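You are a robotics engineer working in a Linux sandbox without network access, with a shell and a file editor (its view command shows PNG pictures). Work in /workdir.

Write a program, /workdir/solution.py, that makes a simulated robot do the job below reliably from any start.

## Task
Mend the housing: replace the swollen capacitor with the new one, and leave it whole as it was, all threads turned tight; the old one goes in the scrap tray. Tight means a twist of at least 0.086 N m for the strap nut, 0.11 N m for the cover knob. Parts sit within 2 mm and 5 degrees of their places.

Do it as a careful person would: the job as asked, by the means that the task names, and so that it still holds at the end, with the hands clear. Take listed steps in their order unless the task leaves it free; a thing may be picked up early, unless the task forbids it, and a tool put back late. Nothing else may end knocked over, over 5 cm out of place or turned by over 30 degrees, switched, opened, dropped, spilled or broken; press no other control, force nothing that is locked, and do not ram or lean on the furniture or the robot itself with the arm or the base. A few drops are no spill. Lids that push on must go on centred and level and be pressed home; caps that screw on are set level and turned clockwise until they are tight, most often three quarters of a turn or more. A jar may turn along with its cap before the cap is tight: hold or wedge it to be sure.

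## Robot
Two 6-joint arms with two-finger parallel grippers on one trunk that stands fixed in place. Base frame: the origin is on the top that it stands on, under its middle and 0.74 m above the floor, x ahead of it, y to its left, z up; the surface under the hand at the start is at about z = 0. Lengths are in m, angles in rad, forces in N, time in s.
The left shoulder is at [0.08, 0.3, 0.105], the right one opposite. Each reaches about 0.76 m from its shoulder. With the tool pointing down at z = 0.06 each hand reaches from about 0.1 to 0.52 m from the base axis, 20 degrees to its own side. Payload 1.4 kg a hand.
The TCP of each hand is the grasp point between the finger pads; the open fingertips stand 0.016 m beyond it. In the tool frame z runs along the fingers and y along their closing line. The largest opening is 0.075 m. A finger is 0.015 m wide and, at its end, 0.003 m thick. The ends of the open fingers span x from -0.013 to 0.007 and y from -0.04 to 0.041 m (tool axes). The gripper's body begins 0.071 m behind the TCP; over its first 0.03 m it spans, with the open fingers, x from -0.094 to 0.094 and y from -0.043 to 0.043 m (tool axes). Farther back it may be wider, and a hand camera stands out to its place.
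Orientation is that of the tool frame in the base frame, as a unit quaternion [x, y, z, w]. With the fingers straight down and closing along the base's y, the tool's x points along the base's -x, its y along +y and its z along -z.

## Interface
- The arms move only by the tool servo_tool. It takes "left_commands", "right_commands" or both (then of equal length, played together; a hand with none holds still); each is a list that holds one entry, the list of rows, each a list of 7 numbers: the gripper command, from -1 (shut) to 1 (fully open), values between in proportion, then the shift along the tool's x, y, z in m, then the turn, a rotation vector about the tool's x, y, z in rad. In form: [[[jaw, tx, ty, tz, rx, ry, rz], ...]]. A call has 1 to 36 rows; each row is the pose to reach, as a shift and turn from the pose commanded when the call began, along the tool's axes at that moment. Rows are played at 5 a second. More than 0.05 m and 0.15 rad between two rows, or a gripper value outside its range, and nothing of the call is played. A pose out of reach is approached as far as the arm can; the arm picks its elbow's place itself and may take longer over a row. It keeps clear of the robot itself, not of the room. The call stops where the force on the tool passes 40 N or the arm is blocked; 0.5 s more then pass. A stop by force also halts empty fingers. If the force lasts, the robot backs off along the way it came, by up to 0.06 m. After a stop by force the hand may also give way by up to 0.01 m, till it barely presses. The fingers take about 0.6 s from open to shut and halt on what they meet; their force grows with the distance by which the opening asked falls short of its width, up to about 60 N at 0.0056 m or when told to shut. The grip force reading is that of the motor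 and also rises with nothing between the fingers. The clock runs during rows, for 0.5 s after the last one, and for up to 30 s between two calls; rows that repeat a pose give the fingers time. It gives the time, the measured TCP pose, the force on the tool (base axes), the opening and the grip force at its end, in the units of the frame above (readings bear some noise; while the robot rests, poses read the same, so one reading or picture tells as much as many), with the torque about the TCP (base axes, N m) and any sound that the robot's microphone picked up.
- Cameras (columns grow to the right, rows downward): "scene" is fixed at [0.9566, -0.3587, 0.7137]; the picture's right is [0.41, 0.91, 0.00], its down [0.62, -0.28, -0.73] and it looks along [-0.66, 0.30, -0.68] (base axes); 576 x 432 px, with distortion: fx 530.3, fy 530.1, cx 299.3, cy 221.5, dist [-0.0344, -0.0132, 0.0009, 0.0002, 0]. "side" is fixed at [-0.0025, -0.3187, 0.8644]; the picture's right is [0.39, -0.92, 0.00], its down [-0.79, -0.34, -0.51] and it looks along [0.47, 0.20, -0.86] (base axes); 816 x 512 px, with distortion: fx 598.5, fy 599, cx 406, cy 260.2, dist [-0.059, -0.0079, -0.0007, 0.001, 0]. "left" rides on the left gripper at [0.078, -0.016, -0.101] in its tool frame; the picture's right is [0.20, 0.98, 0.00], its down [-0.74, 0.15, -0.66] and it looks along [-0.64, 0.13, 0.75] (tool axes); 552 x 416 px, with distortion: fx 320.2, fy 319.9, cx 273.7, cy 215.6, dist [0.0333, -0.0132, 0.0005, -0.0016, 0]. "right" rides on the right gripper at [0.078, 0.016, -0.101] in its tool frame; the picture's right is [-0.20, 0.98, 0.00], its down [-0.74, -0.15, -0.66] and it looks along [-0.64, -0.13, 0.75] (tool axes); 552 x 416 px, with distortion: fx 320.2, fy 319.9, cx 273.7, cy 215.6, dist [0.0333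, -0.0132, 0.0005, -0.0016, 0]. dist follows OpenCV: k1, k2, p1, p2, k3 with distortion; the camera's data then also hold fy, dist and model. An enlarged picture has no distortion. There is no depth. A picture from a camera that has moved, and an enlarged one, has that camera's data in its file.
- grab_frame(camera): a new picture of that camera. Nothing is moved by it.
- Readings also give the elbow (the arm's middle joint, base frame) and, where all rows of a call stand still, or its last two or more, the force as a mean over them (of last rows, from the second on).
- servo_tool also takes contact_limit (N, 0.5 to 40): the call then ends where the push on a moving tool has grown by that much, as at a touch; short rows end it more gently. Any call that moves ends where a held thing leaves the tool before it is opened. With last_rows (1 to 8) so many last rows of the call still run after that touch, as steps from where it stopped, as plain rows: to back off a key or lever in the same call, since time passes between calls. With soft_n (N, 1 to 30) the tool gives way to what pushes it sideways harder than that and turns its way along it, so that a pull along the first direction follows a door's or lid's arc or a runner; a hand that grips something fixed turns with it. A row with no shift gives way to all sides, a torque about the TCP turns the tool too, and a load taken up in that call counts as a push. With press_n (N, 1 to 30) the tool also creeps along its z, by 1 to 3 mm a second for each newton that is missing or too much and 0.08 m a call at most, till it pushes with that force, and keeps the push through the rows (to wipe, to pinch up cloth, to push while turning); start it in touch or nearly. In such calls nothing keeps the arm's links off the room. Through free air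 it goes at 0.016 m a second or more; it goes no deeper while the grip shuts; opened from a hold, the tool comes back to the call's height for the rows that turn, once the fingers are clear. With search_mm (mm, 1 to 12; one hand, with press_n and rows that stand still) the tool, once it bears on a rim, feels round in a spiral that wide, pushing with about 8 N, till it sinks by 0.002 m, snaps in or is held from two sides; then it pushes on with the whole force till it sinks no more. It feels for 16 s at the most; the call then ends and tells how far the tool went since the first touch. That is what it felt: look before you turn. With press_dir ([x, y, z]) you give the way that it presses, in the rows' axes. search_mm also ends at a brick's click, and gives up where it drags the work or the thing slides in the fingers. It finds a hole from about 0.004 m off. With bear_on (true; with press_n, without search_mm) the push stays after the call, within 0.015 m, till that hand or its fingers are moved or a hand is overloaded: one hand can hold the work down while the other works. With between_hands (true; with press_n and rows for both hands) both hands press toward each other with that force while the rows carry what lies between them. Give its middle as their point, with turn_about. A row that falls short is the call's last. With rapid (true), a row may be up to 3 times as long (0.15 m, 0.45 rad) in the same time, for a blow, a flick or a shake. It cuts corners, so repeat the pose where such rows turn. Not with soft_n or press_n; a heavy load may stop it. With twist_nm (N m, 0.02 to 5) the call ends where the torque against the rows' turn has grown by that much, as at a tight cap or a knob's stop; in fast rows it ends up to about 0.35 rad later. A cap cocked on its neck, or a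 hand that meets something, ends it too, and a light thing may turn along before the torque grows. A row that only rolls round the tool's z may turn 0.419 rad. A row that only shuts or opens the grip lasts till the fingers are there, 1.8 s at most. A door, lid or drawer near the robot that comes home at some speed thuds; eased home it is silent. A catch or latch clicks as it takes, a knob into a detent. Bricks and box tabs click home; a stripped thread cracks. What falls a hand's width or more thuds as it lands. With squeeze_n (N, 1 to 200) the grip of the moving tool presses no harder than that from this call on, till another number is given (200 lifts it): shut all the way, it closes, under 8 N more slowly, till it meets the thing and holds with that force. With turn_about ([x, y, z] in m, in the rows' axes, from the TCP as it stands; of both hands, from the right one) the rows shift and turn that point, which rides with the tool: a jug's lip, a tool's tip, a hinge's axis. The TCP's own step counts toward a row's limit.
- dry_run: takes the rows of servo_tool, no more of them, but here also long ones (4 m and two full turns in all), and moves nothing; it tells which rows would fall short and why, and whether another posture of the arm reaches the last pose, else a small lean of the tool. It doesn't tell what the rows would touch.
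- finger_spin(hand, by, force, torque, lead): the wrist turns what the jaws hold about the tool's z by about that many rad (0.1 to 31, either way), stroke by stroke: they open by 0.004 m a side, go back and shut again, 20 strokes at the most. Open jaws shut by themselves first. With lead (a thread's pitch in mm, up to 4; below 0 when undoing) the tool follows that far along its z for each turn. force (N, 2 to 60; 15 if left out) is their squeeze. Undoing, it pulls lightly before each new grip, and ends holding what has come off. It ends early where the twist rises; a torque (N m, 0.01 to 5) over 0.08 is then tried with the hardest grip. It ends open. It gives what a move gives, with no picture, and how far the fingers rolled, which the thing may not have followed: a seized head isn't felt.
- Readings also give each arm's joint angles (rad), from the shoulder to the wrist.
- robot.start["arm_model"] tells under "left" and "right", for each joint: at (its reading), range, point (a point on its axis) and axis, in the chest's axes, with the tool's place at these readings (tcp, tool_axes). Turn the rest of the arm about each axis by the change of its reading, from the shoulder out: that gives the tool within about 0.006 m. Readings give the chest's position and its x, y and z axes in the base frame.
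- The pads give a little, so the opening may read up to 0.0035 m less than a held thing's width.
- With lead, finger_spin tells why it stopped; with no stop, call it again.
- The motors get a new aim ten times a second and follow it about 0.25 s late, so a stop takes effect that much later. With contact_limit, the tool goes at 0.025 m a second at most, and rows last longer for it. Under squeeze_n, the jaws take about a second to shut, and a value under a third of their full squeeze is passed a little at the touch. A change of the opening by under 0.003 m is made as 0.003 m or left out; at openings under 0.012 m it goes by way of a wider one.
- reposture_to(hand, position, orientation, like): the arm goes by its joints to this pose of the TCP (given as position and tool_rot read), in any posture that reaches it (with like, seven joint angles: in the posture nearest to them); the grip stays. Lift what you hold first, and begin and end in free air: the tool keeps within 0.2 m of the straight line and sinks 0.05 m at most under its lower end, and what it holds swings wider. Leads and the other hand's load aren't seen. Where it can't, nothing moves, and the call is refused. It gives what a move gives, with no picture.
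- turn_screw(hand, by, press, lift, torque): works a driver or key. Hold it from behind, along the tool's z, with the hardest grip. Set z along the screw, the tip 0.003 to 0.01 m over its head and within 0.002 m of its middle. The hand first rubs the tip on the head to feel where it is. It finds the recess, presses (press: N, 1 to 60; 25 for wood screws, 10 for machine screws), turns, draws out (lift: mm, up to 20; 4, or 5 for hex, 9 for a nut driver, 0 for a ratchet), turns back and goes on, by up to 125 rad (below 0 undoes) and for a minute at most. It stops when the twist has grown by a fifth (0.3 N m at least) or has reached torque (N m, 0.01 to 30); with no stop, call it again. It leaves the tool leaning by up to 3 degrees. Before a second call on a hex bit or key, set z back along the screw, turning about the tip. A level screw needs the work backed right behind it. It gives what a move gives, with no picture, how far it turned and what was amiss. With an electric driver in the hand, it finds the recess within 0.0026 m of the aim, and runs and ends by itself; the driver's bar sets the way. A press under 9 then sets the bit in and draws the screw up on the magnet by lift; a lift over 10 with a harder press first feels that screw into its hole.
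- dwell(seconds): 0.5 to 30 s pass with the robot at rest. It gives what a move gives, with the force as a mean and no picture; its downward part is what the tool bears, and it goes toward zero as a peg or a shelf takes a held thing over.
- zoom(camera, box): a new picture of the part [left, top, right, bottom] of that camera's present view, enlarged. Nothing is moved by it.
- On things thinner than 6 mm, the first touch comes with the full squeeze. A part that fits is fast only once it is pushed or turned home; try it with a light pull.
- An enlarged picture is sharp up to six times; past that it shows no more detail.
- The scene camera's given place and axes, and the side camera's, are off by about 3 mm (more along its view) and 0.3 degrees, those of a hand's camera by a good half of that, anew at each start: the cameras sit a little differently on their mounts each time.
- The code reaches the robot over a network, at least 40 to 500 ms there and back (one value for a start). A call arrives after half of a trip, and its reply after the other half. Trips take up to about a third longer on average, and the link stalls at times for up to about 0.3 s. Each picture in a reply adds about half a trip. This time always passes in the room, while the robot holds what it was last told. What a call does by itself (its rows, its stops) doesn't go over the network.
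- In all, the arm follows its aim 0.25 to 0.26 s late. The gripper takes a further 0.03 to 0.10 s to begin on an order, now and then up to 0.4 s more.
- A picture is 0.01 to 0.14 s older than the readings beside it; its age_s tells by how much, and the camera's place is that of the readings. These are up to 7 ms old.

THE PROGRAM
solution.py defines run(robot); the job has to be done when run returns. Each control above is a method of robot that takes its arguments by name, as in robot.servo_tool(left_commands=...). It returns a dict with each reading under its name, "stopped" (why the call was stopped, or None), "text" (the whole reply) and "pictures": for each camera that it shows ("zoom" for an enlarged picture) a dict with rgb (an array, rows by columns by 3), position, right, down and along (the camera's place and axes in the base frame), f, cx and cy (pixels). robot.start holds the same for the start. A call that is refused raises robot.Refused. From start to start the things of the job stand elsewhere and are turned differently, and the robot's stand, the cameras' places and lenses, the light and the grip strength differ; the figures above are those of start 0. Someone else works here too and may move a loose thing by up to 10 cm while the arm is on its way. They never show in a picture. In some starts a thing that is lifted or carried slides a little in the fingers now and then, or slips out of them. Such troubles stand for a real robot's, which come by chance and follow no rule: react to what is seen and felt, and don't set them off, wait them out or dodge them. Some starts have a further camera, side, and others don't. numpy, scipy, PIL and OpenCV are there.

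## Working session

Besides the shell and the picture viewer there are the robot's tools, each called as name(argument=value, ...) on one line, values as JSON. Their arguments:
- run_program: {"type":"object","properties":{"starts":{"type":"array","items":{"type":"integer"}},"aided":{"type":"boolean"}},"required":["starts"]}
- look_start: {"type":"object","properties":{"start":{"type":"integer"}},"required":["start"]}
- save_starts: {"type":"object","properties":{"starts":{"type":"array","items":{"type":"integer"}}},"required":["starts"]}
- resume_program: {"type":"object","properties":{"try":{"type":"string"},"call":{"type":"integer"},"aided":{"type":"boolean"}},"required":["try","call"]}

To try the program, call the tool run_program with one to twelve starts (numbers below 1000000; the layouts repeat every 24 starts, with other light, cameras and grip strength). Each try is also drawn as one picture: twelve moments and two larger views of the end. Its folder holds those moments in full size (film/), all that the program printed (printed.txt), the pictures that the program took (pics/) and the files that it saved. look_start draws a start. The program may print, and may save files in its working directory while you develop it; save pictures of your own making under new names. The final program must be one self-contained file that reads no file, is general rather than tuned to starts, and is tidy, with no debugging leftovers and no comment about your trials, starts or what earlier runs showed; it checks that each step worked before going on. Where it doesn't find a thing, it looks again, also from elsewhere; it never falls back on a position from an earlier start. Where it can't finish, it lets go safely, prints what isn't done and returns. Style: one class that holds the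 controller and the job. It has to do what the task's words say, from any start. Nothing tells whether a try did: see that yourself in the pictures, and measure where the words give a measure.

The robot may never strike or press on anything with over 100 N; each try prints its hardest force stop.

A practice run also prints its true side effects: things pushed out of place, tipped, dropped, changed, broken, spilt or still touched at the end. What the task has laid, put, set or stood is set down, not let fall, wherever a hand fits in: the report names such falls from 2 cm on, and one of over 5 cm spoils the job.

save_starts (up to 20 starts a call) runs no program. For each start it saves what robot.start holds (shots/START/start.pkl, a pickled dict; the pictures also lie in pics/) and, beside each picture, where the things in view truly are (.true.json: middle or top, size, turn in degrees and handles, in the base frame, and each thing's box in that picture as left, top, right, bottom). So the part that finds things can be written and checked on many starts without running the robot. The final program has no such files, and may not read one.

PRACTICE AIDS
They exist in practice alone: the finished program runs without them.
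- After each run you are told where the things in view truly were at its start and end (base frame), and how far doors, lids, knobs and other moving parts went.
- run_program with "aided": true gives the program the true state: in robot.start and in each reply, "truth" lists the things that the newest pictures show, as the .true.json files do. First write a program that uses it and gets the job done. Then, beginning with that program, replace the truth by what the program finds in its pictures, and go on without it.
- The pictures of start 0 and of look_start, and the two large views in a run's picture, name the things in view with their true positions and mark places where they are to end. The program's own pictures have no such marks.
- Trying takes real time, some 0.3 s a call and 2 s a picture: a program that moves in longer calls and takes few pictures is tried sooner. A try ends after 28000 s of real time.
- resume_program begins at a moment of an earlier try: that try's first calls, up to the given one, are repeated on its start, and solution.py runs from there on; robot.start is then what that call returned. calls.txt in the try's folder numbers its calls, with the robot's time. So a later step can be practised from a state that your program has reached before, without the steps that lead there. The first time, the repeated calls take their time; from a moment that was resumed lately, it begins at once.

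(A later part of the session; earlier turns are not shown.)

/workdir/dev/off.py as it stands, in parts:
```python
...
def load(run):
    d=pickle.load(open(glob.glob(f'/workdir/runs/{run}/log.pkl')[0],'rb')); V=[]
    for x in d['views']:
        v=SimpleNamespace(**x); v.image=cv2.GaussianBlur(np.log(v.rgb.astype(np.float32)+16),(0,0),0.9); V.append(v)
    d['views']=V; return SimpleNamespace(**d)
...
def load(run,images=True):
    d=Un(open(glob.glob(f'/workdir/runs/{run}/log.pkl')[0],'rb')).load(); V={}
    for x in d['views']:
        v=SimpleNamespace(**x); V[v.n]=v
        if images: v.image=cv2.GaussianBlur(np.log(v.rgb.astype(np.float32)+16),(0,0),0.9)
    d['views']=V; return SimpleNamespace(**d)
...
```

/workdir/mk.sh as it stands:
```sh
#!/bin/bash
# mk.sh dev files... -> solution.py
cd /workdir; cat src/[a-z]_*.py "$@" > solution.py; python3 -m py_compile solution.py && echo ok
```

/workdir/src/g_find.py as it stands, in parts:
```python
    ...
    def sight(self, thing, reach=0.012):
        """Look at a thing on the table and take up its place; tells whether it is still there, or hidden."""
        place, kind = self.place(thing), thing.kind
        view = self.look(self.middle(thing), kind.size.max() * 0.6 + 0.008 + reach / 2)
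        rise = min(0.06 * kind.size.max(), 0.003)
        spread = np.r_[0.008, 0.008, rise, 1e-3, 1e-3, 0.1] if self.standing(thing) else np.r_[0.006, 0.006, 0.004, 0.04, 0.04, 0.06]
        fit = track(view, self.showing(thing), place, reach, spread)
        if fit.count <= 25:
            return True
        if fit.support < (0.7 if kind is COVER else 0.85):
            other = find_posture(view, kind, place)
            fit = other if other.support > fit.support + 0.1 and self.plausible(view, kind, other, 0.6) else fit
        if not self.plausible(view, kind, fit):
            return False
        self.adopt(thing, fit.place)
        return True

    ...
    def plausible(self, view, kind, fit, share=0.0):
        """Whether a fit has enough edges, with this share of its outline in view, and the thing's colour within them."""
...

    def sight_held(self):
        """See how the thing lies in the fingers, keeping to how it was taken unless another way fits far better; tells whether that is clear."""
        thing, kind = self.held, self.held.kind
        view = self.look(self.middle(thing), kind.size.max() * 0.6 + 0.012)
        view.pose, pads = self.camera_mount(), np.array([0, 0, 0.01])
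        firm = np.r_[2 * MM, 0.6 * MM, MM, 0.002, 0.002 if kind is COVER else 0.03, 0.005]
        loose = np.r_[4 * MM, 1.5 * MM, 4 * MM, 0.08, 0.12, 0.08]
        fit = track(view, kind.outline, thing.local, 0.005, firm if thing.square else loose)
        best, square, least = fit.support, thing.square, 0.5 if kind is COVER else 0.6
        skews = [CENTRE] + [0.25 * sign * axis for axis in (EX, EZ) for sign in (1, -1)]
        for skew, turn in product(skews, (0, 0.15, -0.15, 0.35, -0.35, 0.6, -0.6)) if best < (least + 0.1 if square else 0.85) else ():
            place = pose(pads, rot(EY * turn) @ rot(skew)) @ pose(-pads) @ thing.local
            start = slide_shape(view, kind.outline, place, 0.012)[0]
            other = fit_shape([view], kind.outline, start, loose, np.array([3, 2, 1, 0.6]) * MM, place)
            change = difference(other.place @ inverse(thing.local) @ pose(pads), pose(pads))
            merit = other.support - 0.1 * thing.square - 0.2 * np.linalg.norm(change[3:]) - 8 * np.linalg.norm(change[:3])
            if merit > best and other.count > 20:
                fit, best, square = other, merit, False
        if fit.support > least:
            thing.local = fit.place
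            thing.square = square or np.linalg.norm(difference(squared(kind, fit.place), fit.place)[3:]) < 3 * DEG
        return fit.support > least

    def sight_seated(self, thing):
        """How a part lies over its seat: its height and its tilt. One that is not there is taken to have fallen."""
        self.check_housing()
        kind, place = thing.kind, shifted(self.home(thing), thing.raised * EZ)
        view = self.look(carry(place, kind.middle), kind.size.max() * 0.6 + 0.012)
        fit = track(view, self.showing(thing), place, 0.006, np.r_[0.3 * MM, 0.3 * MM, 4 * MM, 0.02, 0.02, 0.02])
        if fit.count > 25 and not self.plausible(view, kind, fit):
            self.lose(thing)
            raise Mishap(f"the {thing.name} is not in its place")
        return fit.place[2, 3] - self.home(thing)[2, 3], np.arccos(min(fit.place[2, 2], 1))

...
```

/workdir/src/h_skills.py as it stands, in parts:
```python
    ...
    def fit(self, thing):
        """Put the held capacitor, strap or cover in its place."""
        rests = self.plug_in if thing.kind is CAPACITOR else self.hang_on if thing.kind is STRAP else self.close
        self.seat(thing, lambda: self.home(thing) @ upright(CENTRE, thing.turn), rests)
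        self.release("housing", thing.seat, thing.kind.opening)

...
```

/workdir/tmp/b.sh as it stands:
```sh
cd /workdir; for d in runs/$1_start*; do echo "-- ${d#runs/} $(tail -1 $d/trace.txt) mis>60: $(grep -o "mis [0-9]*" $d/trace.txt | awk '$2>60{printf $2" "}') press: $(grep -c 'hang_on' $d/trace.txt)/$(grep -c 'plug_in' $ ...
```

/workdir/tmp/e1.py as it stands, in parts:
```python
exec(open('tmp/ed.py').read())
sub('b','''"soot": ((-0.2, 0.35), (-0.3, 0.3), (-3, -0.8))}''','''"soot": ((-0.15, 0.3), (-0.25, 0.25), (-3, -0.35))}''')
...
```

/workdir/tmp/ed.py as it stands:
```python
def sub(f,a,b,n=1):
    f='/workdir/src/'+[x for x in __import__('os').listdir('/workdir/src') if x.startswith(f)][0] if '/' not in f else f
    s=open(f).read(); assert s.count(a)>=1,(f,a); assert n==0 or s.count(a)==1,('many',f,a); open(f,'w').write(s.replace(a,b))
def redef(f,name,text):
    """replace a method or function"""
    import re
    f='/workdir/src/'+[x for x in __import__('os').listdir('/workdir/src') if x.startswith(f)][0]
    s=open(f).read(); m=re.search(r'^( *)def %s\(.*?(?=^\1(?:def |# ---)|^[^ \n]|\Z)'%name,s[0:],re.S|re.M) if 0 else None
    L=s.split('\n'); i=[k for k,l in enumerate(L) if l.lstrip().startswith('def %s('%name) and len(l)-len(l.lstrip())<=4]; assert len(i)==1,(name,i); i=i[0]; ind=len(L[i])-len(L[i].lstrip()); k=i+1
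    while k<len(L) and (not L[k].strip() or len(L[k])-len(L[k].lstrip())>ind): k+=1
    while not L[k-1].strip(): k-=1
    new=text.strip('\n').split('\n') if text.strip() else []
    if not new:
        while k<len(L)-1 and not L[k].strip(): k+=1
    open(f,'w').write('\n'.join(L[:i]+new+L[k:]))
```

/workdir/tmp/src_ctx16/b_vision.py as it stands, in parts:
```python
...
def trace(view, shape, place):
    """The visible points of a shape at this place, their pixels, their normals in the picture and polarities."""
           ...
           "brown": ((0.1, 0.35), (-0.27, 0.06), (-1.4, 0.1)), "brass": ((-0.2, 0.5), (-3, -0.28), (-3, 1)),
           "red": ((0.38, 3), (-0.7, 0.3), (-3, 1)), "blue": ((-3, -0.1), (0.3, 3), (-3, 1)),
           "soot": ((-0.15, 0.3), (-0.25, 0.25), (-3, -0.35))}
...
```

```bash
cd /workdir; python3 - <<'EOF'
import pickle,numpy as np
np.set_printoptions(precision=2,suppress=True)
R=pickle.load(open('tmp/col.pkl','rb'))
for r in R:
    if r[4]<.3 and r[3]>-.9: print(r[0],r[1],r[2],'%.2f %.2f'%(r[3],r[4]),np.percentile(r[5],[15,50,85],axis=0).T.ravel())
B=np.vstack([r[5] for r in R if r[2] in('nut','knob') and r[4]>.5]); print('brass r-g',np.percentile(B[:,0],[90,99,99.9]))
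EOF
```

```text
055_start6 26 new 0.00 0.19 [-0.17 -0.09 -0.06  0.23  0.26  0.32 -1.52 -1.4  -0.96]
055_start71 10 new -0.13 0.19 [-0.19 -0.09 -0.06  0.21  0.25  0.31 -1.52 -1.39 -0.76]
056_start36 14 new 0.03 0.19 [-0.25 -0.1  -0.08  0.23  0.26  0.49 -1.14 -1.05 -0.96]
057_start143 107 cover 1.00 0.19 [ 0.03  0.1   0.19 -0.17 -0.05  0.02 -1.62 -1.07 -0.47]
058_start157 70 strap 1.00 0.28 [ 0.7   0.72  0.75 -0.86 -0.78 -0.61 -0.83 -0.76 -0.48]
058_start160 14 new -0.00 0.29 [-0.14 -0.1  -0.07  0.22  0.27  0.33 -1.48 -1.34 -0.54]
058_start162 14 new 0.01 0.21 [-0.12 -0.07 -0.03  0.21  0.24  0.33 -1.58 -1.43 -1.05]
061_start161 9 new -0.18 0.29 [-0.18 -0.11 -0.08  0.25  0.29  0.36 -1.54 -1.42 -0.75]
064_start171 65 strap 1.00 0.29 [ 0.69  0.72  0.73 -0.87 -0.75 -0.68 -0.74 -0.61 -0.43]
065_start187 14 new 0.01 0.16 [-0.15 -0.1  -0.05  0.16  0.23  0.31 -1.48 -1.2  -1.14]
065_start192 14 new 0.00 0.26 [-0.16 -0.08 -0.04  0.21  0.27  0.4  -1.69 -1.34 -1.28]
065_start192 94 cover 1.00 0.28 [ 0.04  0.1   0.16 -0.14 -0.05  0.02 -1.56 -1.04 -0.48]
065_start204 78 nut -0.07 0.00 [ 0.6   0.67  0.75 -0.61 -0.41 -0.28 -0.49 -0.43 -0.19]
065_start204 79 nut -0.07 0.00 [-0.34 -0.17  0.02  0.01  0.42  0.57 -0.73 -0.52 -0.05]
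066_start184 17 new 0.00 0.27 [-0.15 -0.12 -0.1   0.26  0.29  0.33 -1.3  -1.26 -0.08]
066_start184 19 new 0.01 0.09 [-0.13 -0.09 -0.07  0.21  0.23  0.3  -1.38 -1.31 -0.5 ]
066_start184 23 new -0.02 0.11 [-0.13 -0.09 -0.07  0.21  0.24  0.29 -1.4  -1.32 -1.21]
066_start184 27 new -0.03 0.05 [-0.12 -0.09 -0.07  0.21  0.23  0.28 -1.38 -1.27 -0.68]
066_start191 14 new 0.00 0.19 [-0.2  -0.06 -0.05  0.2   0.24  0.37 -1.31 -1.19 -0.67]
068_start205 65 strap 1.00 0.08 [ 0.7   0.72  0.73 -0.97 -0.86 -0.75 -0.74 -0.63 -0.5 ]
068_start205 68 strap 1.00 0.21 [ 0.69  0.72  0.73 -0.96 -0.84 -0.65 -0.75 -0.59 -0.47]
068_start205 69 strap 1.00 0.06 [ 0.71  0.72  0.74 -0.95 -0.93 -0.78 -0.77 -0.74 -0.47]
068_start205 75 strap 1.00 0.23 [ 0.69  0.72  0.73 -0.95 -0.83 -0.67 -0.75 -0.61 -0.44]
068_start205 76 strap 1.00 0.06 [ 0.71  0.72  0.74 -0.94 -0.91 -0.78 -0.77 -0.71 -0.49]
068_start215 77 cover 1.00 0.20 [ 0.01  0.09  0.12 -0.07 -0.02  0.02 -1.39 -0.74 -0.49]
068_start215 78 cover 1.00 0.09 [ 0.04  0.1   0.17 -0.14 -0.04  0.01 -1.7  -1.31 -0.73]
068_start215 81 cover 1.00 0.15 [ 0.02  0.08  0.12 -0.07 -0.01  0.02 -1.42 -0.77 -0.51]
068_start215 84 cover 1.00 0.17 [ 0.01  0.08  0.13 -0.08 -0.02  0.02 -1.41 -0.78 -0.52]
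068_start215 85 cover 1.00 0.08 [ 0.04  0.1   0.17 -0.15 -0.05  0.01 -1.72 -1.34 -0.75]
brass r-g [0.22 0.35 0.44]
```

```bash
cd /workdir; cat > tmp/e.py <<'EOF'
exec(open('tmp/ed.py').read())
sub('b','"red": ((0.38, 3), (-0.7, 0.3), (-3, 1))','"red": ((0.38, 3), (-1.3, 0.3), (-3, 1))')
sub('g','''        if not self.plausible(view, kind, fit):
            return False
        self.adopt''','''        if not self.confirms(view, kind, fit):
            return False
        self.adopt''')
sub('g','''        if fit.count > 25 and not self.plausible(view, kind, fit):''','''        if fit.count > 25 and not self.confirms(view, kind, fit):''')
sub('g','''    def sight_held(self):''','''    def confirms(self, view, kind, fit):
        """Whether a fit shows a thing where it was expected; a clear outline does so even where shade or gloss hides the colour."""
        return fit.support > 0.88 or self.plausible(view, kind, fit)

    def sight_held(self):''')
EOF
python3 tmp/e.py; echo "MAXCALL=2200" > tmp/cfg.py; ./mk.sh dev/mix.py tmp/cfg.py; grep -n "mis 105" -B3 -A3 runs/068_start207/trace.txt | cut -c1-150; grep -c rests runs/068_start210/trace.txt; grep -E "STEP|rests|sight_held" runs/068_start210/trace.txt | sed -n '/STEP 13/,$p' | cut -c1-150
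```

```text
ok
118-196 471   back -2.95 pull 0 raised 1.5 d[ 0.8  0.2 -0.7] gap 23.8 Tz 0.03 
119-198 476   stroke 2.95 pull 0 raised 1.5 d[1.3 0.1 0.2] gap 16.2 Tz -0.05 
120-199 480   back -2.95 pull 0 raised 1.9 d[0.6 0.9 0.6] gap 24.1 Tz 0.06 
121:200 480   sight_housing  housing d[-0.1  1.1  0. ] r[0.  0.  0.5] sup 0.74 n289 v31 err[ 1.  1. -1.] mis 105
122-202 486   stroke 2.95 pull 0 raised 1.9 d[ 1.2 -1.1 -1.2] gap 16.5 Tz -0.06 
123-203 490   back -2.95 pull 0 raised 2.3 d[0.3 1.  0. ] gap 24.4 Tz 0.06 
124-205 495   stroke 2.95 pull 0 raised 2.3 d[ 1.1 -1.3  0.1] gap 17.1 Tz -0.03 
13
362 759 == STEP 13 fit the nut 2 real 517
379 789   sight_held  nut 2 d[ 0.5 -0.  -0.3] r[-0.   1.2  0. ] sup 0.96 n48 v59
384 797   press 3 -> 5.3 off [1.1 0.6] F [ 1.  -0.2  5.5] rests
390 805   press 3 -> 5.4 off [-0.2  0.7] F [0.4 1.1 7.3] rests
393 806   sight_held  nut 2 d[ 0.2 -0.1 -0.1] r[ 0.   0.5 -0. ] sup 0.96 n49 v61
398 814   press 3 -> 5.2 off [0.8 0.6] F [2.7 1.5 6.2] rests
404 822   press 3 -> 5.2 off [-0.1 -0.1] F [1.1 0.7 6.1] rests
407 823   sight_held  nut 2 d[ 0.2  0.1 -0.3] r[ 0.   0.4 -0. ] sup 0.98 n49 v63
412 832   press 3 -> 0.0 off [ 1.3 -1.1] F [1.6 1.6 7.4] rests
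458 957 == STEP 14 fit the nut 1 real 642
475 986   sight_held  nut 1 d[ 0.2 -0.3 -0.2] r[-0.   0.7  0. ] sup 0.96 n50 v72
480 994   press 3 -> 4.7 off [0.4 1.2] F [2.8 1.1 8. ] rests
486 1001   press 3 -> 4.9 off [0.3 0.7] F [-3.2 -1.1  2.3] rests
489 1002   sight_held  nut 1 d[ 0.1  0.3 -0.5] r[-0.   0.7  0. ] sup 0.86 n51 v74
494 1011   press 3 -> 0.2 off [-0.7 -0.1] F [ 0.6 -0.2  3.9] rests
537 1133 == STEP 15 fit the cover real 747
551 1159   sight_held  cover d[ 1.2 -0.3 -1.2] r[ 0.   0.4 -0.1] sup 0.96 n184 v82
564 1176 == STEP 16 fit the knob real 772
578 1201   sight_held  knob d[1.  0.1 0.2] r[-0.   0.1  0. ] sup 1.00 n37 v88
583 1210   press 3 -> 3.3 off [-1.  -1.8] F [2.9 0.  5.6] rests
589 1217   press 3 -> 4.2 off [-1.2 -0.6] F [-2.2 -1.2  4.8] rests
592 1218   sight_held  knob d[0.1 0.  0.8] r[-0.  -0.1  0. ] sup 1.00 n38 v90
597 1226   press 3 -> 3.1 off [-0.9 -0.4] F [-0.1  0.3  5.6] rests
603 1233   press 3 -> 3.8 off [-1.6 -2.1] F [-1.4 -1.7  3.8] rests
606 1234   sight_held  knob d[0.7 0.  1.1] r[-0. -0.  0.] sup 0.95 n39 v92
612 1244   press 3 -> 2.4 off [ 1.  -2.1] F [2.7 1.5 5.1] rests
680 1400 == STEP 17 clear the hands real 924
```

run_program(starts=[217,218,219,220,221,222,223,224,225,226,227,228], aided=true)

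```text
start 217: the program ran to its end; ended at 1339 s after 736 calls; force stops 0; side effects: none; picture: runs/069_start217/film.png
truly, at the start (base frame, m): brown switch housing middle [0.389, 0.142, 0.049], turned 165.0 degrees; housing cover middle [0.389, 0.142, 0.052], turned 165.0 degrees; new capacitor middle [0.177, 0.089, 0.021], turned 120.0 degrees; cover knob middle [0.389, 0.142, 0.097], turned 165.0 degrees; scrap top [0.641, 0.111, 0.004], turned 171.0 degrees; switch housing leaflet middle [0.493, -0.099, 0.133], turned 179.0 degrees; scrap tray middle [0.641, 0.111, 0.015], turned 171.0 degrees; spares board middle [0.187, 0.046, 0.01], turned -158.0 degrees
truly, at the end (base frame, m): brown switch housing middle [0.389, 0.143, 0.049], turned 165.0 degrees; capacitor strap middle [0.397, 0.172, 0.062], turned 165.0 degrees; housing cover middle [0.389, 0.143, 0.052], turned 165.0 degrees; new capacitor middle [0.397, 0.172, 0.037], turned -15.0 degrees; cover knob middle [0.389, 0.143, 0.097], turned -83.0 degrees; swollen capacitor middle [0.619, 0.115, 0.014], turned -108.0 degrees; scrap top [0.641, 0.111, 0.004], turned 171.0 degrees; switch housing leaflet middle [0.493, -0.099, 0.133], turned 179.0 degrees; spares board middle [0.187, 0.046, 0.01], turned -158.0 degrees; scrap tray middle [0.641, 0.111, 0.015], turned 171.0 degrees
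The capacitor is replaced and the housing is closed and tight.

start 218: the program ran to its end; ended at 1211 s after 668 calls; force stops 0; side effects: none; picture: runs/069_start218/film.png
truly, at the start (base frame, m): brown switch housing middle [0.352, -0.219, 0.049], turned 27.0 degrees; housing cover middle [0.352, -0.219, 0.052], turned 27.0 degrees; new capacitor middle [0.666, -0.16, 0.017], turned -8.0 degrees; cover knob middle [0.352, -0.219, 0.097], turned 27.0 degrees; scrap top [0.151, -0.096, 0.004], turned -16.0 degrees; switch housing leaflet middle [0.492, 0.151, 0.133], turned 2.0 degrees; scrap tray middle [0.151, -0.096, 0.015], turned -16.0 degrees; spares board middle [0.71, -0.092, 0.01], turned -7.0 degrees
truly, at the end (base frame, m): brown switch housing middle [0.352, -0.219, 0.049], turned 26.0 degrees; housing cover middle [0.352, -0.219, 0.052], turned 28.0 degrees; new capacitor middle [0.366, -0.247, 0.037], turned 27.0 degrees; cover knob middle [0.352, -0.219, 0.097], turned 143.0 degrees; swollen capacitor middle [0.148, -0.099, 0.023], turned -20.0 degrees; scrap top [0.151, -0.096, 0.004], turned -16.0 degrees; switch housing leaflet middle [0.492, 0.151, 0.133], turned 2.0 degrees; scrap tray middle [0.151, -0.096, 0.015], turned -16.0 degrees
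Trying again: the new capacitor is not where it was.
The capacitor is replaced and the housing is closed and tight.

start 219: the program ran to its end; ended at 1176 s after 663 calls; force stops 0; side effects: none; picture: runs/069_start219/film.png
truly, at the start (base frame, m): brown switch housing middle [0.427, 0.221, 0.049], turned -173.0 degrees; housing cover middle [0.427, 0.221, 0.052], turned -173.0 degrees; new capacitor middle [0.121, 0.164, 0.016], turned -79.0 degrees; cover knob middle [0.427, 0.221, 0.097], turned -173.0 degrees; scrap top [0.644, 0.054, 0.004], turned 174.0 degrees; switch housing leaflet middle [0.412, -0.138, 0.133], turned 177.0 degrees; spares board middle [0.156, 0.074, 0.01], turned 170.0 degrees; scrap tray middle [0.644, 0.054, 0.015], turned 174.0 degrees
truly, at the end (base frame, m): brown switch housing middle [0.426, 0.221, 0.049], turned -173.0 degrees; housing cover middle [0.426, 0.222, 0.052], turned -169.0 degrees; new capacitor middle [0.423, 0.252, 0.037], turned -173.0 degrees; cover knob middle [0.426, 0.221, 0.097], turned -145.0 degrees; swollen capacitor middle [0.657, 0.047, 0.014], turned -113.0 degrees; scrap top [0.644, 0.054, 0.004], turned 174.0 degrees; switch housing leaflet middle [0.412, -0.138, 0.133], turned 177.0 degrees; spares board middle [0.156, 0.074, 0.01], turned 170.0 degrees; scrap tray middle [0.644, 0.054, 0.015], turned 174.0 degrees
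Trying again: the knob slipped out of the fingers.
The capacitor is replaced and the housing is closed and tight.

start 220: the program ran to its end; ended at 1149 s after 620 calls; force stops 0; side effects: none; picture: runs/069_start220/film.png
truly, at the start (base frame, m): brown switch housing middle [0.337, 0.157, 0.049], turned -173.0 degrees; housing cover middle [0.337, 0.157, 0.052], turned -173.0 degrees; new capacitor middle [0.192, 0.096, 0.021], turned -38.0 degrees; cover knob middle [0.337, 0.157, 0.097], turned -173.0 degrees; scrap top [0.648, 0.101, 0.004], turned -180.0 degrees; switch housing leaflet middle [0.464, -0.147, 0.133], turned 168.0 degrees; spares board middle [0.147, 0.115, 0.01], turned -168.0 degrees; scrap tray middle [0.648, 0.101, 0.015], turned -180.0 degrees
truly, at the end (base frame, m): brown switch housing middle [0.336, 0.157, 0.049], turned -172.0 degrees; housing cover middle [0.336, 0.157, 0.052], turned -174.0 degrees; new capacitor middle [0.332, 0.188, 0.037], turned -172.0 degrees; cover knob middle [0.336, 0.157, 0.097], turned -80.0 degrees; swollen capacitor middle [0.617, 0.107, 0.014], turned -109.0 degrees; scrap top [0.649, 0.101, 0.004], turned -180.0 degrees; switch housing leaflet middle [0.464, -0.147, 0.133], turned 168.0 degrees; spares board middle [0.147, 0.115, 0.01], turned -168.0 degrees; scrap tray middle [0.649, 0.101, 0.015], turned -180.0 degrees
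The capacitor is replaced and the housing is closed and tight.

start 221: the program ran to its end; ended at 1155 s after 636 calls; force stops 0; side effects: none; picture: runs/069_start221/film.png
truly, at the start (base frame, m): brown switch housing middle [0.4, 0.244, 0.049], turned -154.0 degrees; housing cover middle [0.4, 0.244, 0.052], turned -154.0 degrees; new capacitor middle [0.129, 0.097, 0.021], turned -90.0 degrees; cover knob middle [0.4, 0.244, 0.097], turned -154.0 degrees; scrap top [0.69, 0.108, 0.004], turned 164.0 degrees; switch housing leaflet middle [0.509, -0.142, 0.133], turned -174.0 degrees; spares board middle [0.145, 0.061, 0.01], turned -164.0 degrees; scrap tray middle [0.69, 0.108, 0.015], turned 164.0 degrees
truly, at the end (base frame, m): brown switch housing middle [0.399, 0.245, 0.049], turned -154.0 degrees; capacitor strap middle [0.385, 0.272, 0.062], turned -154.0 degrees; housing cover middle [0.4, 0.245, 0.052], turned -155.0 degrees; new capacitor middle [0.386, 0.273, 0.037], turned -154.0 degrees; cover knob middle [0.399, 0.245, 0.097], turned -41.0 degrees; swollen capacitor middle [0.679, 0.116, 0.014], turned -106.0 degrees; scrap top [0.69, 0.108, 0.004], turned 164.0 degrees; switch housing leaflet middle [0.509, -0.142, 0.133], turned -174.0 degrees; spares board middle [0.145, 0.061, 0.01], turned -164.0 degrees
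Trying again: the strap is not where it was.
The capacitor is replaced and the housing is closed and tight.

start 222: the program ran to its end; ended at 1345 s after 686 calls; force stops 0; side effects: none; picture: runs/069_start222/film.png
truly, at the start (base frame, m): brown switch housing middle [0.379, -0.174, 0.049], turned 37.0 degrees; housing cover middle [0.379, -0.174, 0.052], turned 37.0 degrees; new capacitor middle [0.732, -0.055, 0.023], turned 148.0 degrees; cover knob middle [0.379, -0.174, 0.097], turned 37.0 degrees; scrap top [0.143, -0.122, 0.004], turned -20.0 degrees; switch housing leaflet middle [0.373, 0.124, 0.133], turned 9.0 degrees; scrap tray middle [0.143, -0.122, 0.015], turned -20.0 degrees; spares board middle [0.706, -0.083, 0.01], turned 22.0 degrees
truly, at the end (base frame, m): brown switch housing middle [0.379, -0.174, 0.049], turned 36.0 degrees; housing cover middle [0.378, -0.175, 0.052], turned 43.0 degrees; new capacitor middle [0.397, -0.199, 0.037], turned -144.0 degrees; cover knob middle [0.379, -0.174, 0.097], turned 169.0 degrees; swollen capacitor middle [0.139, -0.124, 0.023], turned 7.0 degrees; scrap top [0.143, -0.122, 0.004], turned -20.0 degrees; switch housing leaflet middle [0.373, 0.124, 0.133], turned 9.0 degrees; scrap tray middle [0.143, -0.122, 0.015], turned -20.0 degrees; spares board middle [0.673, -0.095, 0.01], turned 24.0 degrees
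The capacitor is replaced and the housing is closed and tight.

start 223: the program ran to its end; ended at 1140 s after 617 calls; force stops 0; side effects: none; picture: runs/069_start223/film.png
truly, at the start (base frame, m): brown switch housing middle [0.4, -0.245, 0.049], turned 16.0 degrees; housing cover middle [0.4, -0.245, 0.052], turned 16.0 degrees; new capacitor middle [0.653, 0.001, 0.015], turned 68.0 degrees; cover knob middle [0.4, -0.245, 0.097], turned 16.0 degrees; scrap top [0.19, -0.117, 0.004], turned -13.0 degrees; switch housing leaflet middle [0.341, 0.111, 0.133], turned 4.0 degrees; scrap tray middle [0.19, -0.117, 0.015], turned -13.0 degrees; spares board middle [0.67, -0.089, 0.01], turned -16.0 degrees
truly, at the end (base frame, m): brown switch housing middle [0.4, -0.246, 0.049], turned 16.0 degrees; housing cover middle [0.399, -0.246, 0.052], turned 18.0 degrees; new capacitor middle [0.409, -0.276, 0.037], turned 16.0 degrees; cover knob middle [0.4, -0.246, 0.097], turned -159.0 degrees; scrap top [0.19, -0.117, 0.004], turned -13.0 degrees; switch housing leaflet middle [0.341, 0.111, 0.133], turned 4.0 degrees; scrap tray middle [0.19, -0.117, 0.015], turned -13.0 degrees
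Trying again: the new capacitor lies otherwise than it seemed.
The capacitor is replaced and the housing is closed and tight.

start 224: the program ran to its end; ended at 1097 s after 592 calls; force stops 0; side effects: none; picture: runs/069_start224/film.png
truly, at the start (base frame, m): brown switch housing middle [0.205, 0.049, 0.049], turned 166.0 degrees; housing cover middle [0.205, 0.049, 0.052], turned 166.0 degrees; new capacitor middle [-0.107, 0.168, 0.023], turned 86.0 degrees; cover knob middle [0.205, 0.049, 0.097], turned 166.0 degrees; scrap top [0.261, -0.209, 0.004], turned 122.0 degrees; scrap tray middle [0.261, -0.209, 0.015], turned 122.0 degrees; rotor ring middle [0.216, -0.386, -0.19], turned 135.0 degrees; motor cover board middle [0.134, -0.304, -0.198], turned 135.0 degrees
truly, at the end (base frame, m): brown switch housing middle [0.205, 0.049, 0.049], turned 166.0 degrees; housing cover middle [0.205, 0.049, 0.052], turned 167.0 degrees; new capacitor middle [0.212, 0.079, 0.037], turned 166.0 degrees; strap nut middle [0.243, 0.072, 0.064], turned 80.0 degrees; cover knob middle [0.205, 0.049, 0.097], turned -48.0 degrees; swollen capacitor middle [0.256, -0.202, 0.014], turned -160.0 degrees; scrap top [0.261, -0.209, 0.004], turned 122.0 degrees; scrap tray middle [0.261, -0.209, 0.015], turned 122.0 degrees; spares board middle [-0.14, 0.166, 0.01], turned 109.0 degrees; switch housing leaflet middle [-0.185, -0.096, 0.133], turned 140.0 degrees
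The capacitor is replaced and the housing is closed and tight.

start 225: the program ran to its end; ended at 1332 s after 606 calls; force stops 0; side effects: none; picture: runs/069_start225/film.png
truly, at the start (base frame, m): brown switch housing middle [0.336, 0.225, 0.049], turned 160.0 degrees; housing cover middle [0.336, 0.225, 0.052], turned 160.0 degrees; new capacitor middle [0.139, 0.101, 0.021], turned 104.0 degrees; cover knob middle [0.336, 0.225, 0.097], turned 160.0 degrees; scrap top [0.649, 0.079, 0.004], turned 167.0 degrees; switch housing leaflet middle [0.488, -0.138, 0.133], turned 174.0 degrees; scrap tray middle [0.649, 0.079, 0.015], turned 167.0 degrees; spares board middle [0.143, 0.064, 0.01], turned -165.0 degrees
truly, at the end (base frame, m): brown switch housing middle [0.336, 0.225, 0.049], turned 160.0 degrees; housing cover middle [0.336, 0.225, 0.052], turned 161.0 degrees; new capacitor middle [0.347, 0.254, 0.037], turned -20.0 degrees; cover knob middle [0.336, 0.225, 0.097], turned -77.0 degrees; swollen capacitor middle [0.666, 0.075, 0.014], turned -110.0 degrees; scrap top [0.649, 0.079, 0.004], turned 167.0 degrees; switch housing leaflet middle [0.488, -0.138, 0.133], turned 174.0 degrees; spares board middle [0.143, 0.064, 0.01], turned -165.0 degrees; scrap tray middle [0.649, 0.079, 0.015], turned 167.0 degrees
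The capacitor is replaced and the housing is closed and tight.

start 226: the program ran to its end; ended at 1530 s after 827 calls; force stops 0; side effects: none; picture: runs/069_start226/film.png
truly, at the start (base frame, m): brown switch housing middle [0.39, 0.241, 0.049], turned 148.0 degrees; housing cover middle [0.39, 0.241, 0.052], turned 148.0 degrees; new capacitor middle [0.058, 0.106, 0.016], turned 142.0 degrees; cover knob middle [0.39, 0.241, 0.097], turned 148.0 degrees; scrap top [0.637, 0.119, 0.004], turned 158.0 degrees; switch housing leaflet middle [0.465, -0.137, 0.133], turned -173.0 degrees; scrap tray middle [0.637, 0.119, 0.015], turned 158.0 degrees; spares board middle [0.136, 0.074, 0.01], turned -176.0 degrees
truly, at the end (base frame, m): brown switch housing middle [0.389, 0.242, 0.049], turned 149.0 degrees; capacitor strap middle [0.404, 0.269, 0.062], turned 148.0 degrees; housing cover middle [0.389, 0.242, 0.052], turned 147.0 degrees; new capacitor middle [0.406, 0.268, 0.037], turned -31.0 degrees; cover knob middle [0.389, 0.242, 0.097], turned -118.0 degrees; swollen capacitor middle [0.623, 0.128, 0.014], turned -108.0 degrees; scrap top [0.637, 0.119, 0.004], turned 158.0 degrees; switch housing leaflet middle [0.465, -0.137, 0.133], turned -173.0 degrees; spares board middle [0.136, 0.074, 0.01], turned -176.0 degrees; scrap tray middle [0.637, 0.119, 0.015], turned 158.0 degrees
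Trying again: the nut 2 slipped out of the fingers.
The capacitor is replaced and the housing is closed and tight.

start 227: the program ran to its end; ended at 1252 s after 713 calls; force stops 0; side effects: none; picture: runs/069_start227/film.png
truly, at the start (base frame, m): brown switch housing middle [0.22, -0.014, 0.049], turned -82.0 degrees; housing cover middle [0.22, -0.014, 0.052], turned -82.0 degrees; new capacitor middle [0.278, -0.196, 0.021], turned 25.0 degrees; cover knob middle [0.22, -0.014, 0.097], turned -82.0 degrees; scrap top [0.248, 0.389, 0.004], turned -89.0 degrees; scrap tray middle [0.248, 0.389, 0.015], turned -89.0 degrees; spares board middle [0.232, -0.196, 0.01], turned -93.0 degrees; switch housing leaflet middle [0.445, 0.042, 0.133], turned -85.0 degrees; teal t-shirt middle [0.26, -0.621, 0.002], its own corners (two of the hem, then the upper outer ends) [[0.078, -0.881, 0.002], [0.442, -0.881, 0.003], [0.534, -0.494, 0.003], [-0.014, -0.494, 0.003]], the middle of its top edge [0.26, -0.397, 0.002], 100% lying open
truly, at the end (base frame, m): brown switch housing middle [0.219, -0.014, 0.049], turned -82.0 degrees; housing cover middle [0.219, -0.013, 0.052], turned -81.0 degrees; new capacitor middle [0.188, -0.019, 0.037], turned -82.0 degrees; cover knob middle [0.219, -0.014, 0.097], turned -21.0 degrees; swollen capacitor middle [0.244, 0.384, 0.023], turned -65.0 degrees; scrap top [0.248, 0.389, 0.004], turned -89.0 degrees; switch housing leaflet middle [0.445, 0.042, 0.133], turned -85.0 degrees; spares board middle [0.232, -0.196, 0.01], turned -93.0 degrees; scrap tray middle [0.248, 0.389, 0.015], turned -89.0 degrees; teal t-shirt middle [0.26, -0.621, 0.002], its own corners (two of the hem,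 then the upper outer ends) [[0.078, -0.881, 0.002], [0.442, -0.881, 0.003], [0.534, -0.494, 0.003], [-0.014, -0.494, 0.003]], the middle of its top edge [0.26, -0.397, 0.002], 100% lying open
The capacitor is replaced and the housing is closed and tight.

start 228: the program ran to its end; ended at 1157 s after 603 calls; force stops 0; side effects: none; picture: runs/069_start228/film.png
truly, at the start (base frame, m): brown switch housing middle [0.197, 0.032, 0.049], turned -123.0 degrees; housing cover middle [0.197, 0.032, 0.052], turned -123.0 degrees; new capacitor middle [0.267, -0.219, 0.021], turned 130.0 degrees; cover knob middle [0.197, 0.032, 0.097], turned -123.0 degrees; scrap top [0.241, 0.364, 0.004], turned -79.0 degrees; scrap tray middle [0.241, 0.364, 0.015], turned -79.0 degrees; switch housing leaflet middle [0.438, 0.112, 0.133], turned -92.0 degrees; spares board middle [0.227, -0.203, 0.01], turned -105.0 degrees; teal t-shirt middle [0.26, -0.621, 0.002], its own corners (two of the hem, then the upper outer ends) [[0.078, -0.881, 0.002], [0.442, -0.881, 0.003], [0.534, -0.494, 0.003], [-0.014, -0.494, 0.003]], the middle of its top edge [0.26, -0.397, 0.002], 100% lying open
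truly, at the end (base frame, m): brown switch housing middle [0.197, 0.033, 0.049], turned -123.0 degrees; housing cover middle [0.197, 0.033, 0.052], turned -129.0 degrees; new capacitor middle [0.171, 0.05, 0.037], turned 57.0 degrees; cover knob middle [0.197, 0.033, 0.097], turned 9.0 degrees; swollen capacitor middle [0.239, 0.364, 0.023], turned -70.0 degrees; scrap top [0.241, 0.364, 0.004], turned -79.0 degrees; switch housing leaflet middle [0.438, 0.112, 0.133], turned -92.0 degrees; spares board middle [0.227, -0.203, 0.01], turned -105.0 degrees; scrap tray middle [0.241, 0.364, 0.015], turned -79.0 degrees; teal t-shirt middle [0.26, -0.621, 0.002], its own corners (two of the hem, then the upper outer ends) [[0.078, -0.881, 0.002], [0.442, -0.881, 0.003], [0.534, -0.494, 0.003], [-0.014, -0.494, 0.003]], the middle of its top edge [0.26, -0.397, 0.002], 100% lying open
The capacitor is replaced and the housing is closed and tight.
```

```bash
cd /workdir; bash tmp/b.sh 069 | cut -c1-140 | grep -v "^--.*mis>60:  press"; grep -n "old capacitor" runs/069_start223/trace.txt | cut -c1-150; python3 - <<'EOF'
import glob,re
for r in sorted(glob.glob('runs/06[89]_start*'))[:24]:
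    T=open(r+'/trace.txt').read(); out=[]
    for k in (13,14,16):
        seg=T.split(f'== STEP {k} ')[1].split('== STEP')[0]
        z=re.findall(r' stroke (\S+) .* Tz (\S+)',seg); out.append(' '.join(t for a,t in z[-3:]))
    print(r[-3:],' | '.join(out))
EOF
```

```text
312 608 !! Mishap the new capacitor is not where it was @ put_on>fetch>pick
572 1014 !! Mishap the knob slipped out of the fingers @ put_on>start_thread>seat>travel>approach>play>play>command>command
344 624 !! Mishap the strap is not where it was @ put_on>fetch>pick
55 84 !! Mishap the new capacitor lies otherwise than it seemed @ prepare>stand_up>pick
289 596 !! Mishap the nut 2 slipped out of the fingers @ take_off>park>set_down>approach>play>play>command>command
-- 069_start227 713 1252 == END mis>60: 63  press: 2/3/3/4 grasps 11
159:290 568 == STEP 10 put the old capacitor in the tray real 449
163:300 580  grasp old capacitor lean 6 r 355 elbow 1.73 tip [ 1.1  0.2 31. ] [-100.     0.2   -0.2]
168:308 590   sight_held  old capacitor d[-0.8  0.1 -0.3] r[ 0.  -0.3 -0.1] sup 1.00 n64 v44
170:310 593  release old capacitor table [ 187.1 -119.6    5.5] tilt 0
205 0.11 0.20 0.36 | 0.10 0.18 0.21 | 0.18 0.17 0.30
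206 0.08 0.21 0.28 | 0.05 0.18 0.27 | 0.15 0.11 0.39
207 0.05 -0.14 0.22 | 0.14 0.24 0.32 | 0.22 0.05 0.31
208 0.07 0.02 0.21 | 0.14 0.08 0.25 | 0.07 -0.12 0.31
209 -0.02 0.17 0.24 | 0.05 0.18 0.30 | 0.12 0.14 0.33
210 -0.01 0.10 0.25 | 0.07 -0.12 0.20 | 0.12 0.28 0.38
211 0.06 -0.01 0.24 | -0.05 0.21 0.25 | 0.13 0.21 0.31
212 0.15 0.17 0.22 | 0.02 0.14 0.25 | 0.02 -0.09 0.24
213 0.01 -0.06 0.28 | 0.03 0.04 0.28 | 0.04 -0.09 0.29
214 -0.01 0.17 0.31 | 0.12 0.24 0.40 | 0.07 -0.12 0.27
215 -0.05 0.19 0.25 | 0.02 0.02 0.28 | 0.03 0.19 0.36
216 -0.03 0.20 0.24 | 0.02 0.00 0.31 | 0.18 0.16 0.38
217 0.04 0.14 0.25 | -0.03 0.15 0.25 | 0.09 0.12 0.40
218 -0.09 0.17 0.20 | 0.19 -0.20 0.26 | 0.07 0.25 0.42
219 0.03 0.04 0.23 | 0.07 0.19 0.31 | 0.10 0.21 0.48
220 0.15 0.22 0.37 | 0.04 0.07 0.25 | 0.26 0.27 0.41
221 0.02 -0.01 0.25 | 0.04 0.16 0.31 | 0.02 -0.11 0.29
222 -0.06 0.15 0.23 | 0.05 0.18 0.25 | 0.02 -0.15 0.27
223 -0.07 0.22 0.22 | -0.03 0.17 0.24 | 0.10 0.19 0.29
224 0.02 0.11 0.29 | -0.06 0.21 0.26 | 0.08 0.24 0.37
225 -0.09 0.07 0.24 | -0.05 0.20 0.23 | 0.03 -0.24 0.28
226 -0.02 0.08 0.29 | 0.01 0.11 0.30 | 0.08 0.20 0.30
227 0.12 0.16 0.27 | 0.07 0.05 0.20 | 0.15 0.07 0.36
228 0.02 0.08 0.26 | 0.05 -0.07 0.24 | 0.20 0.21 0.36
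```

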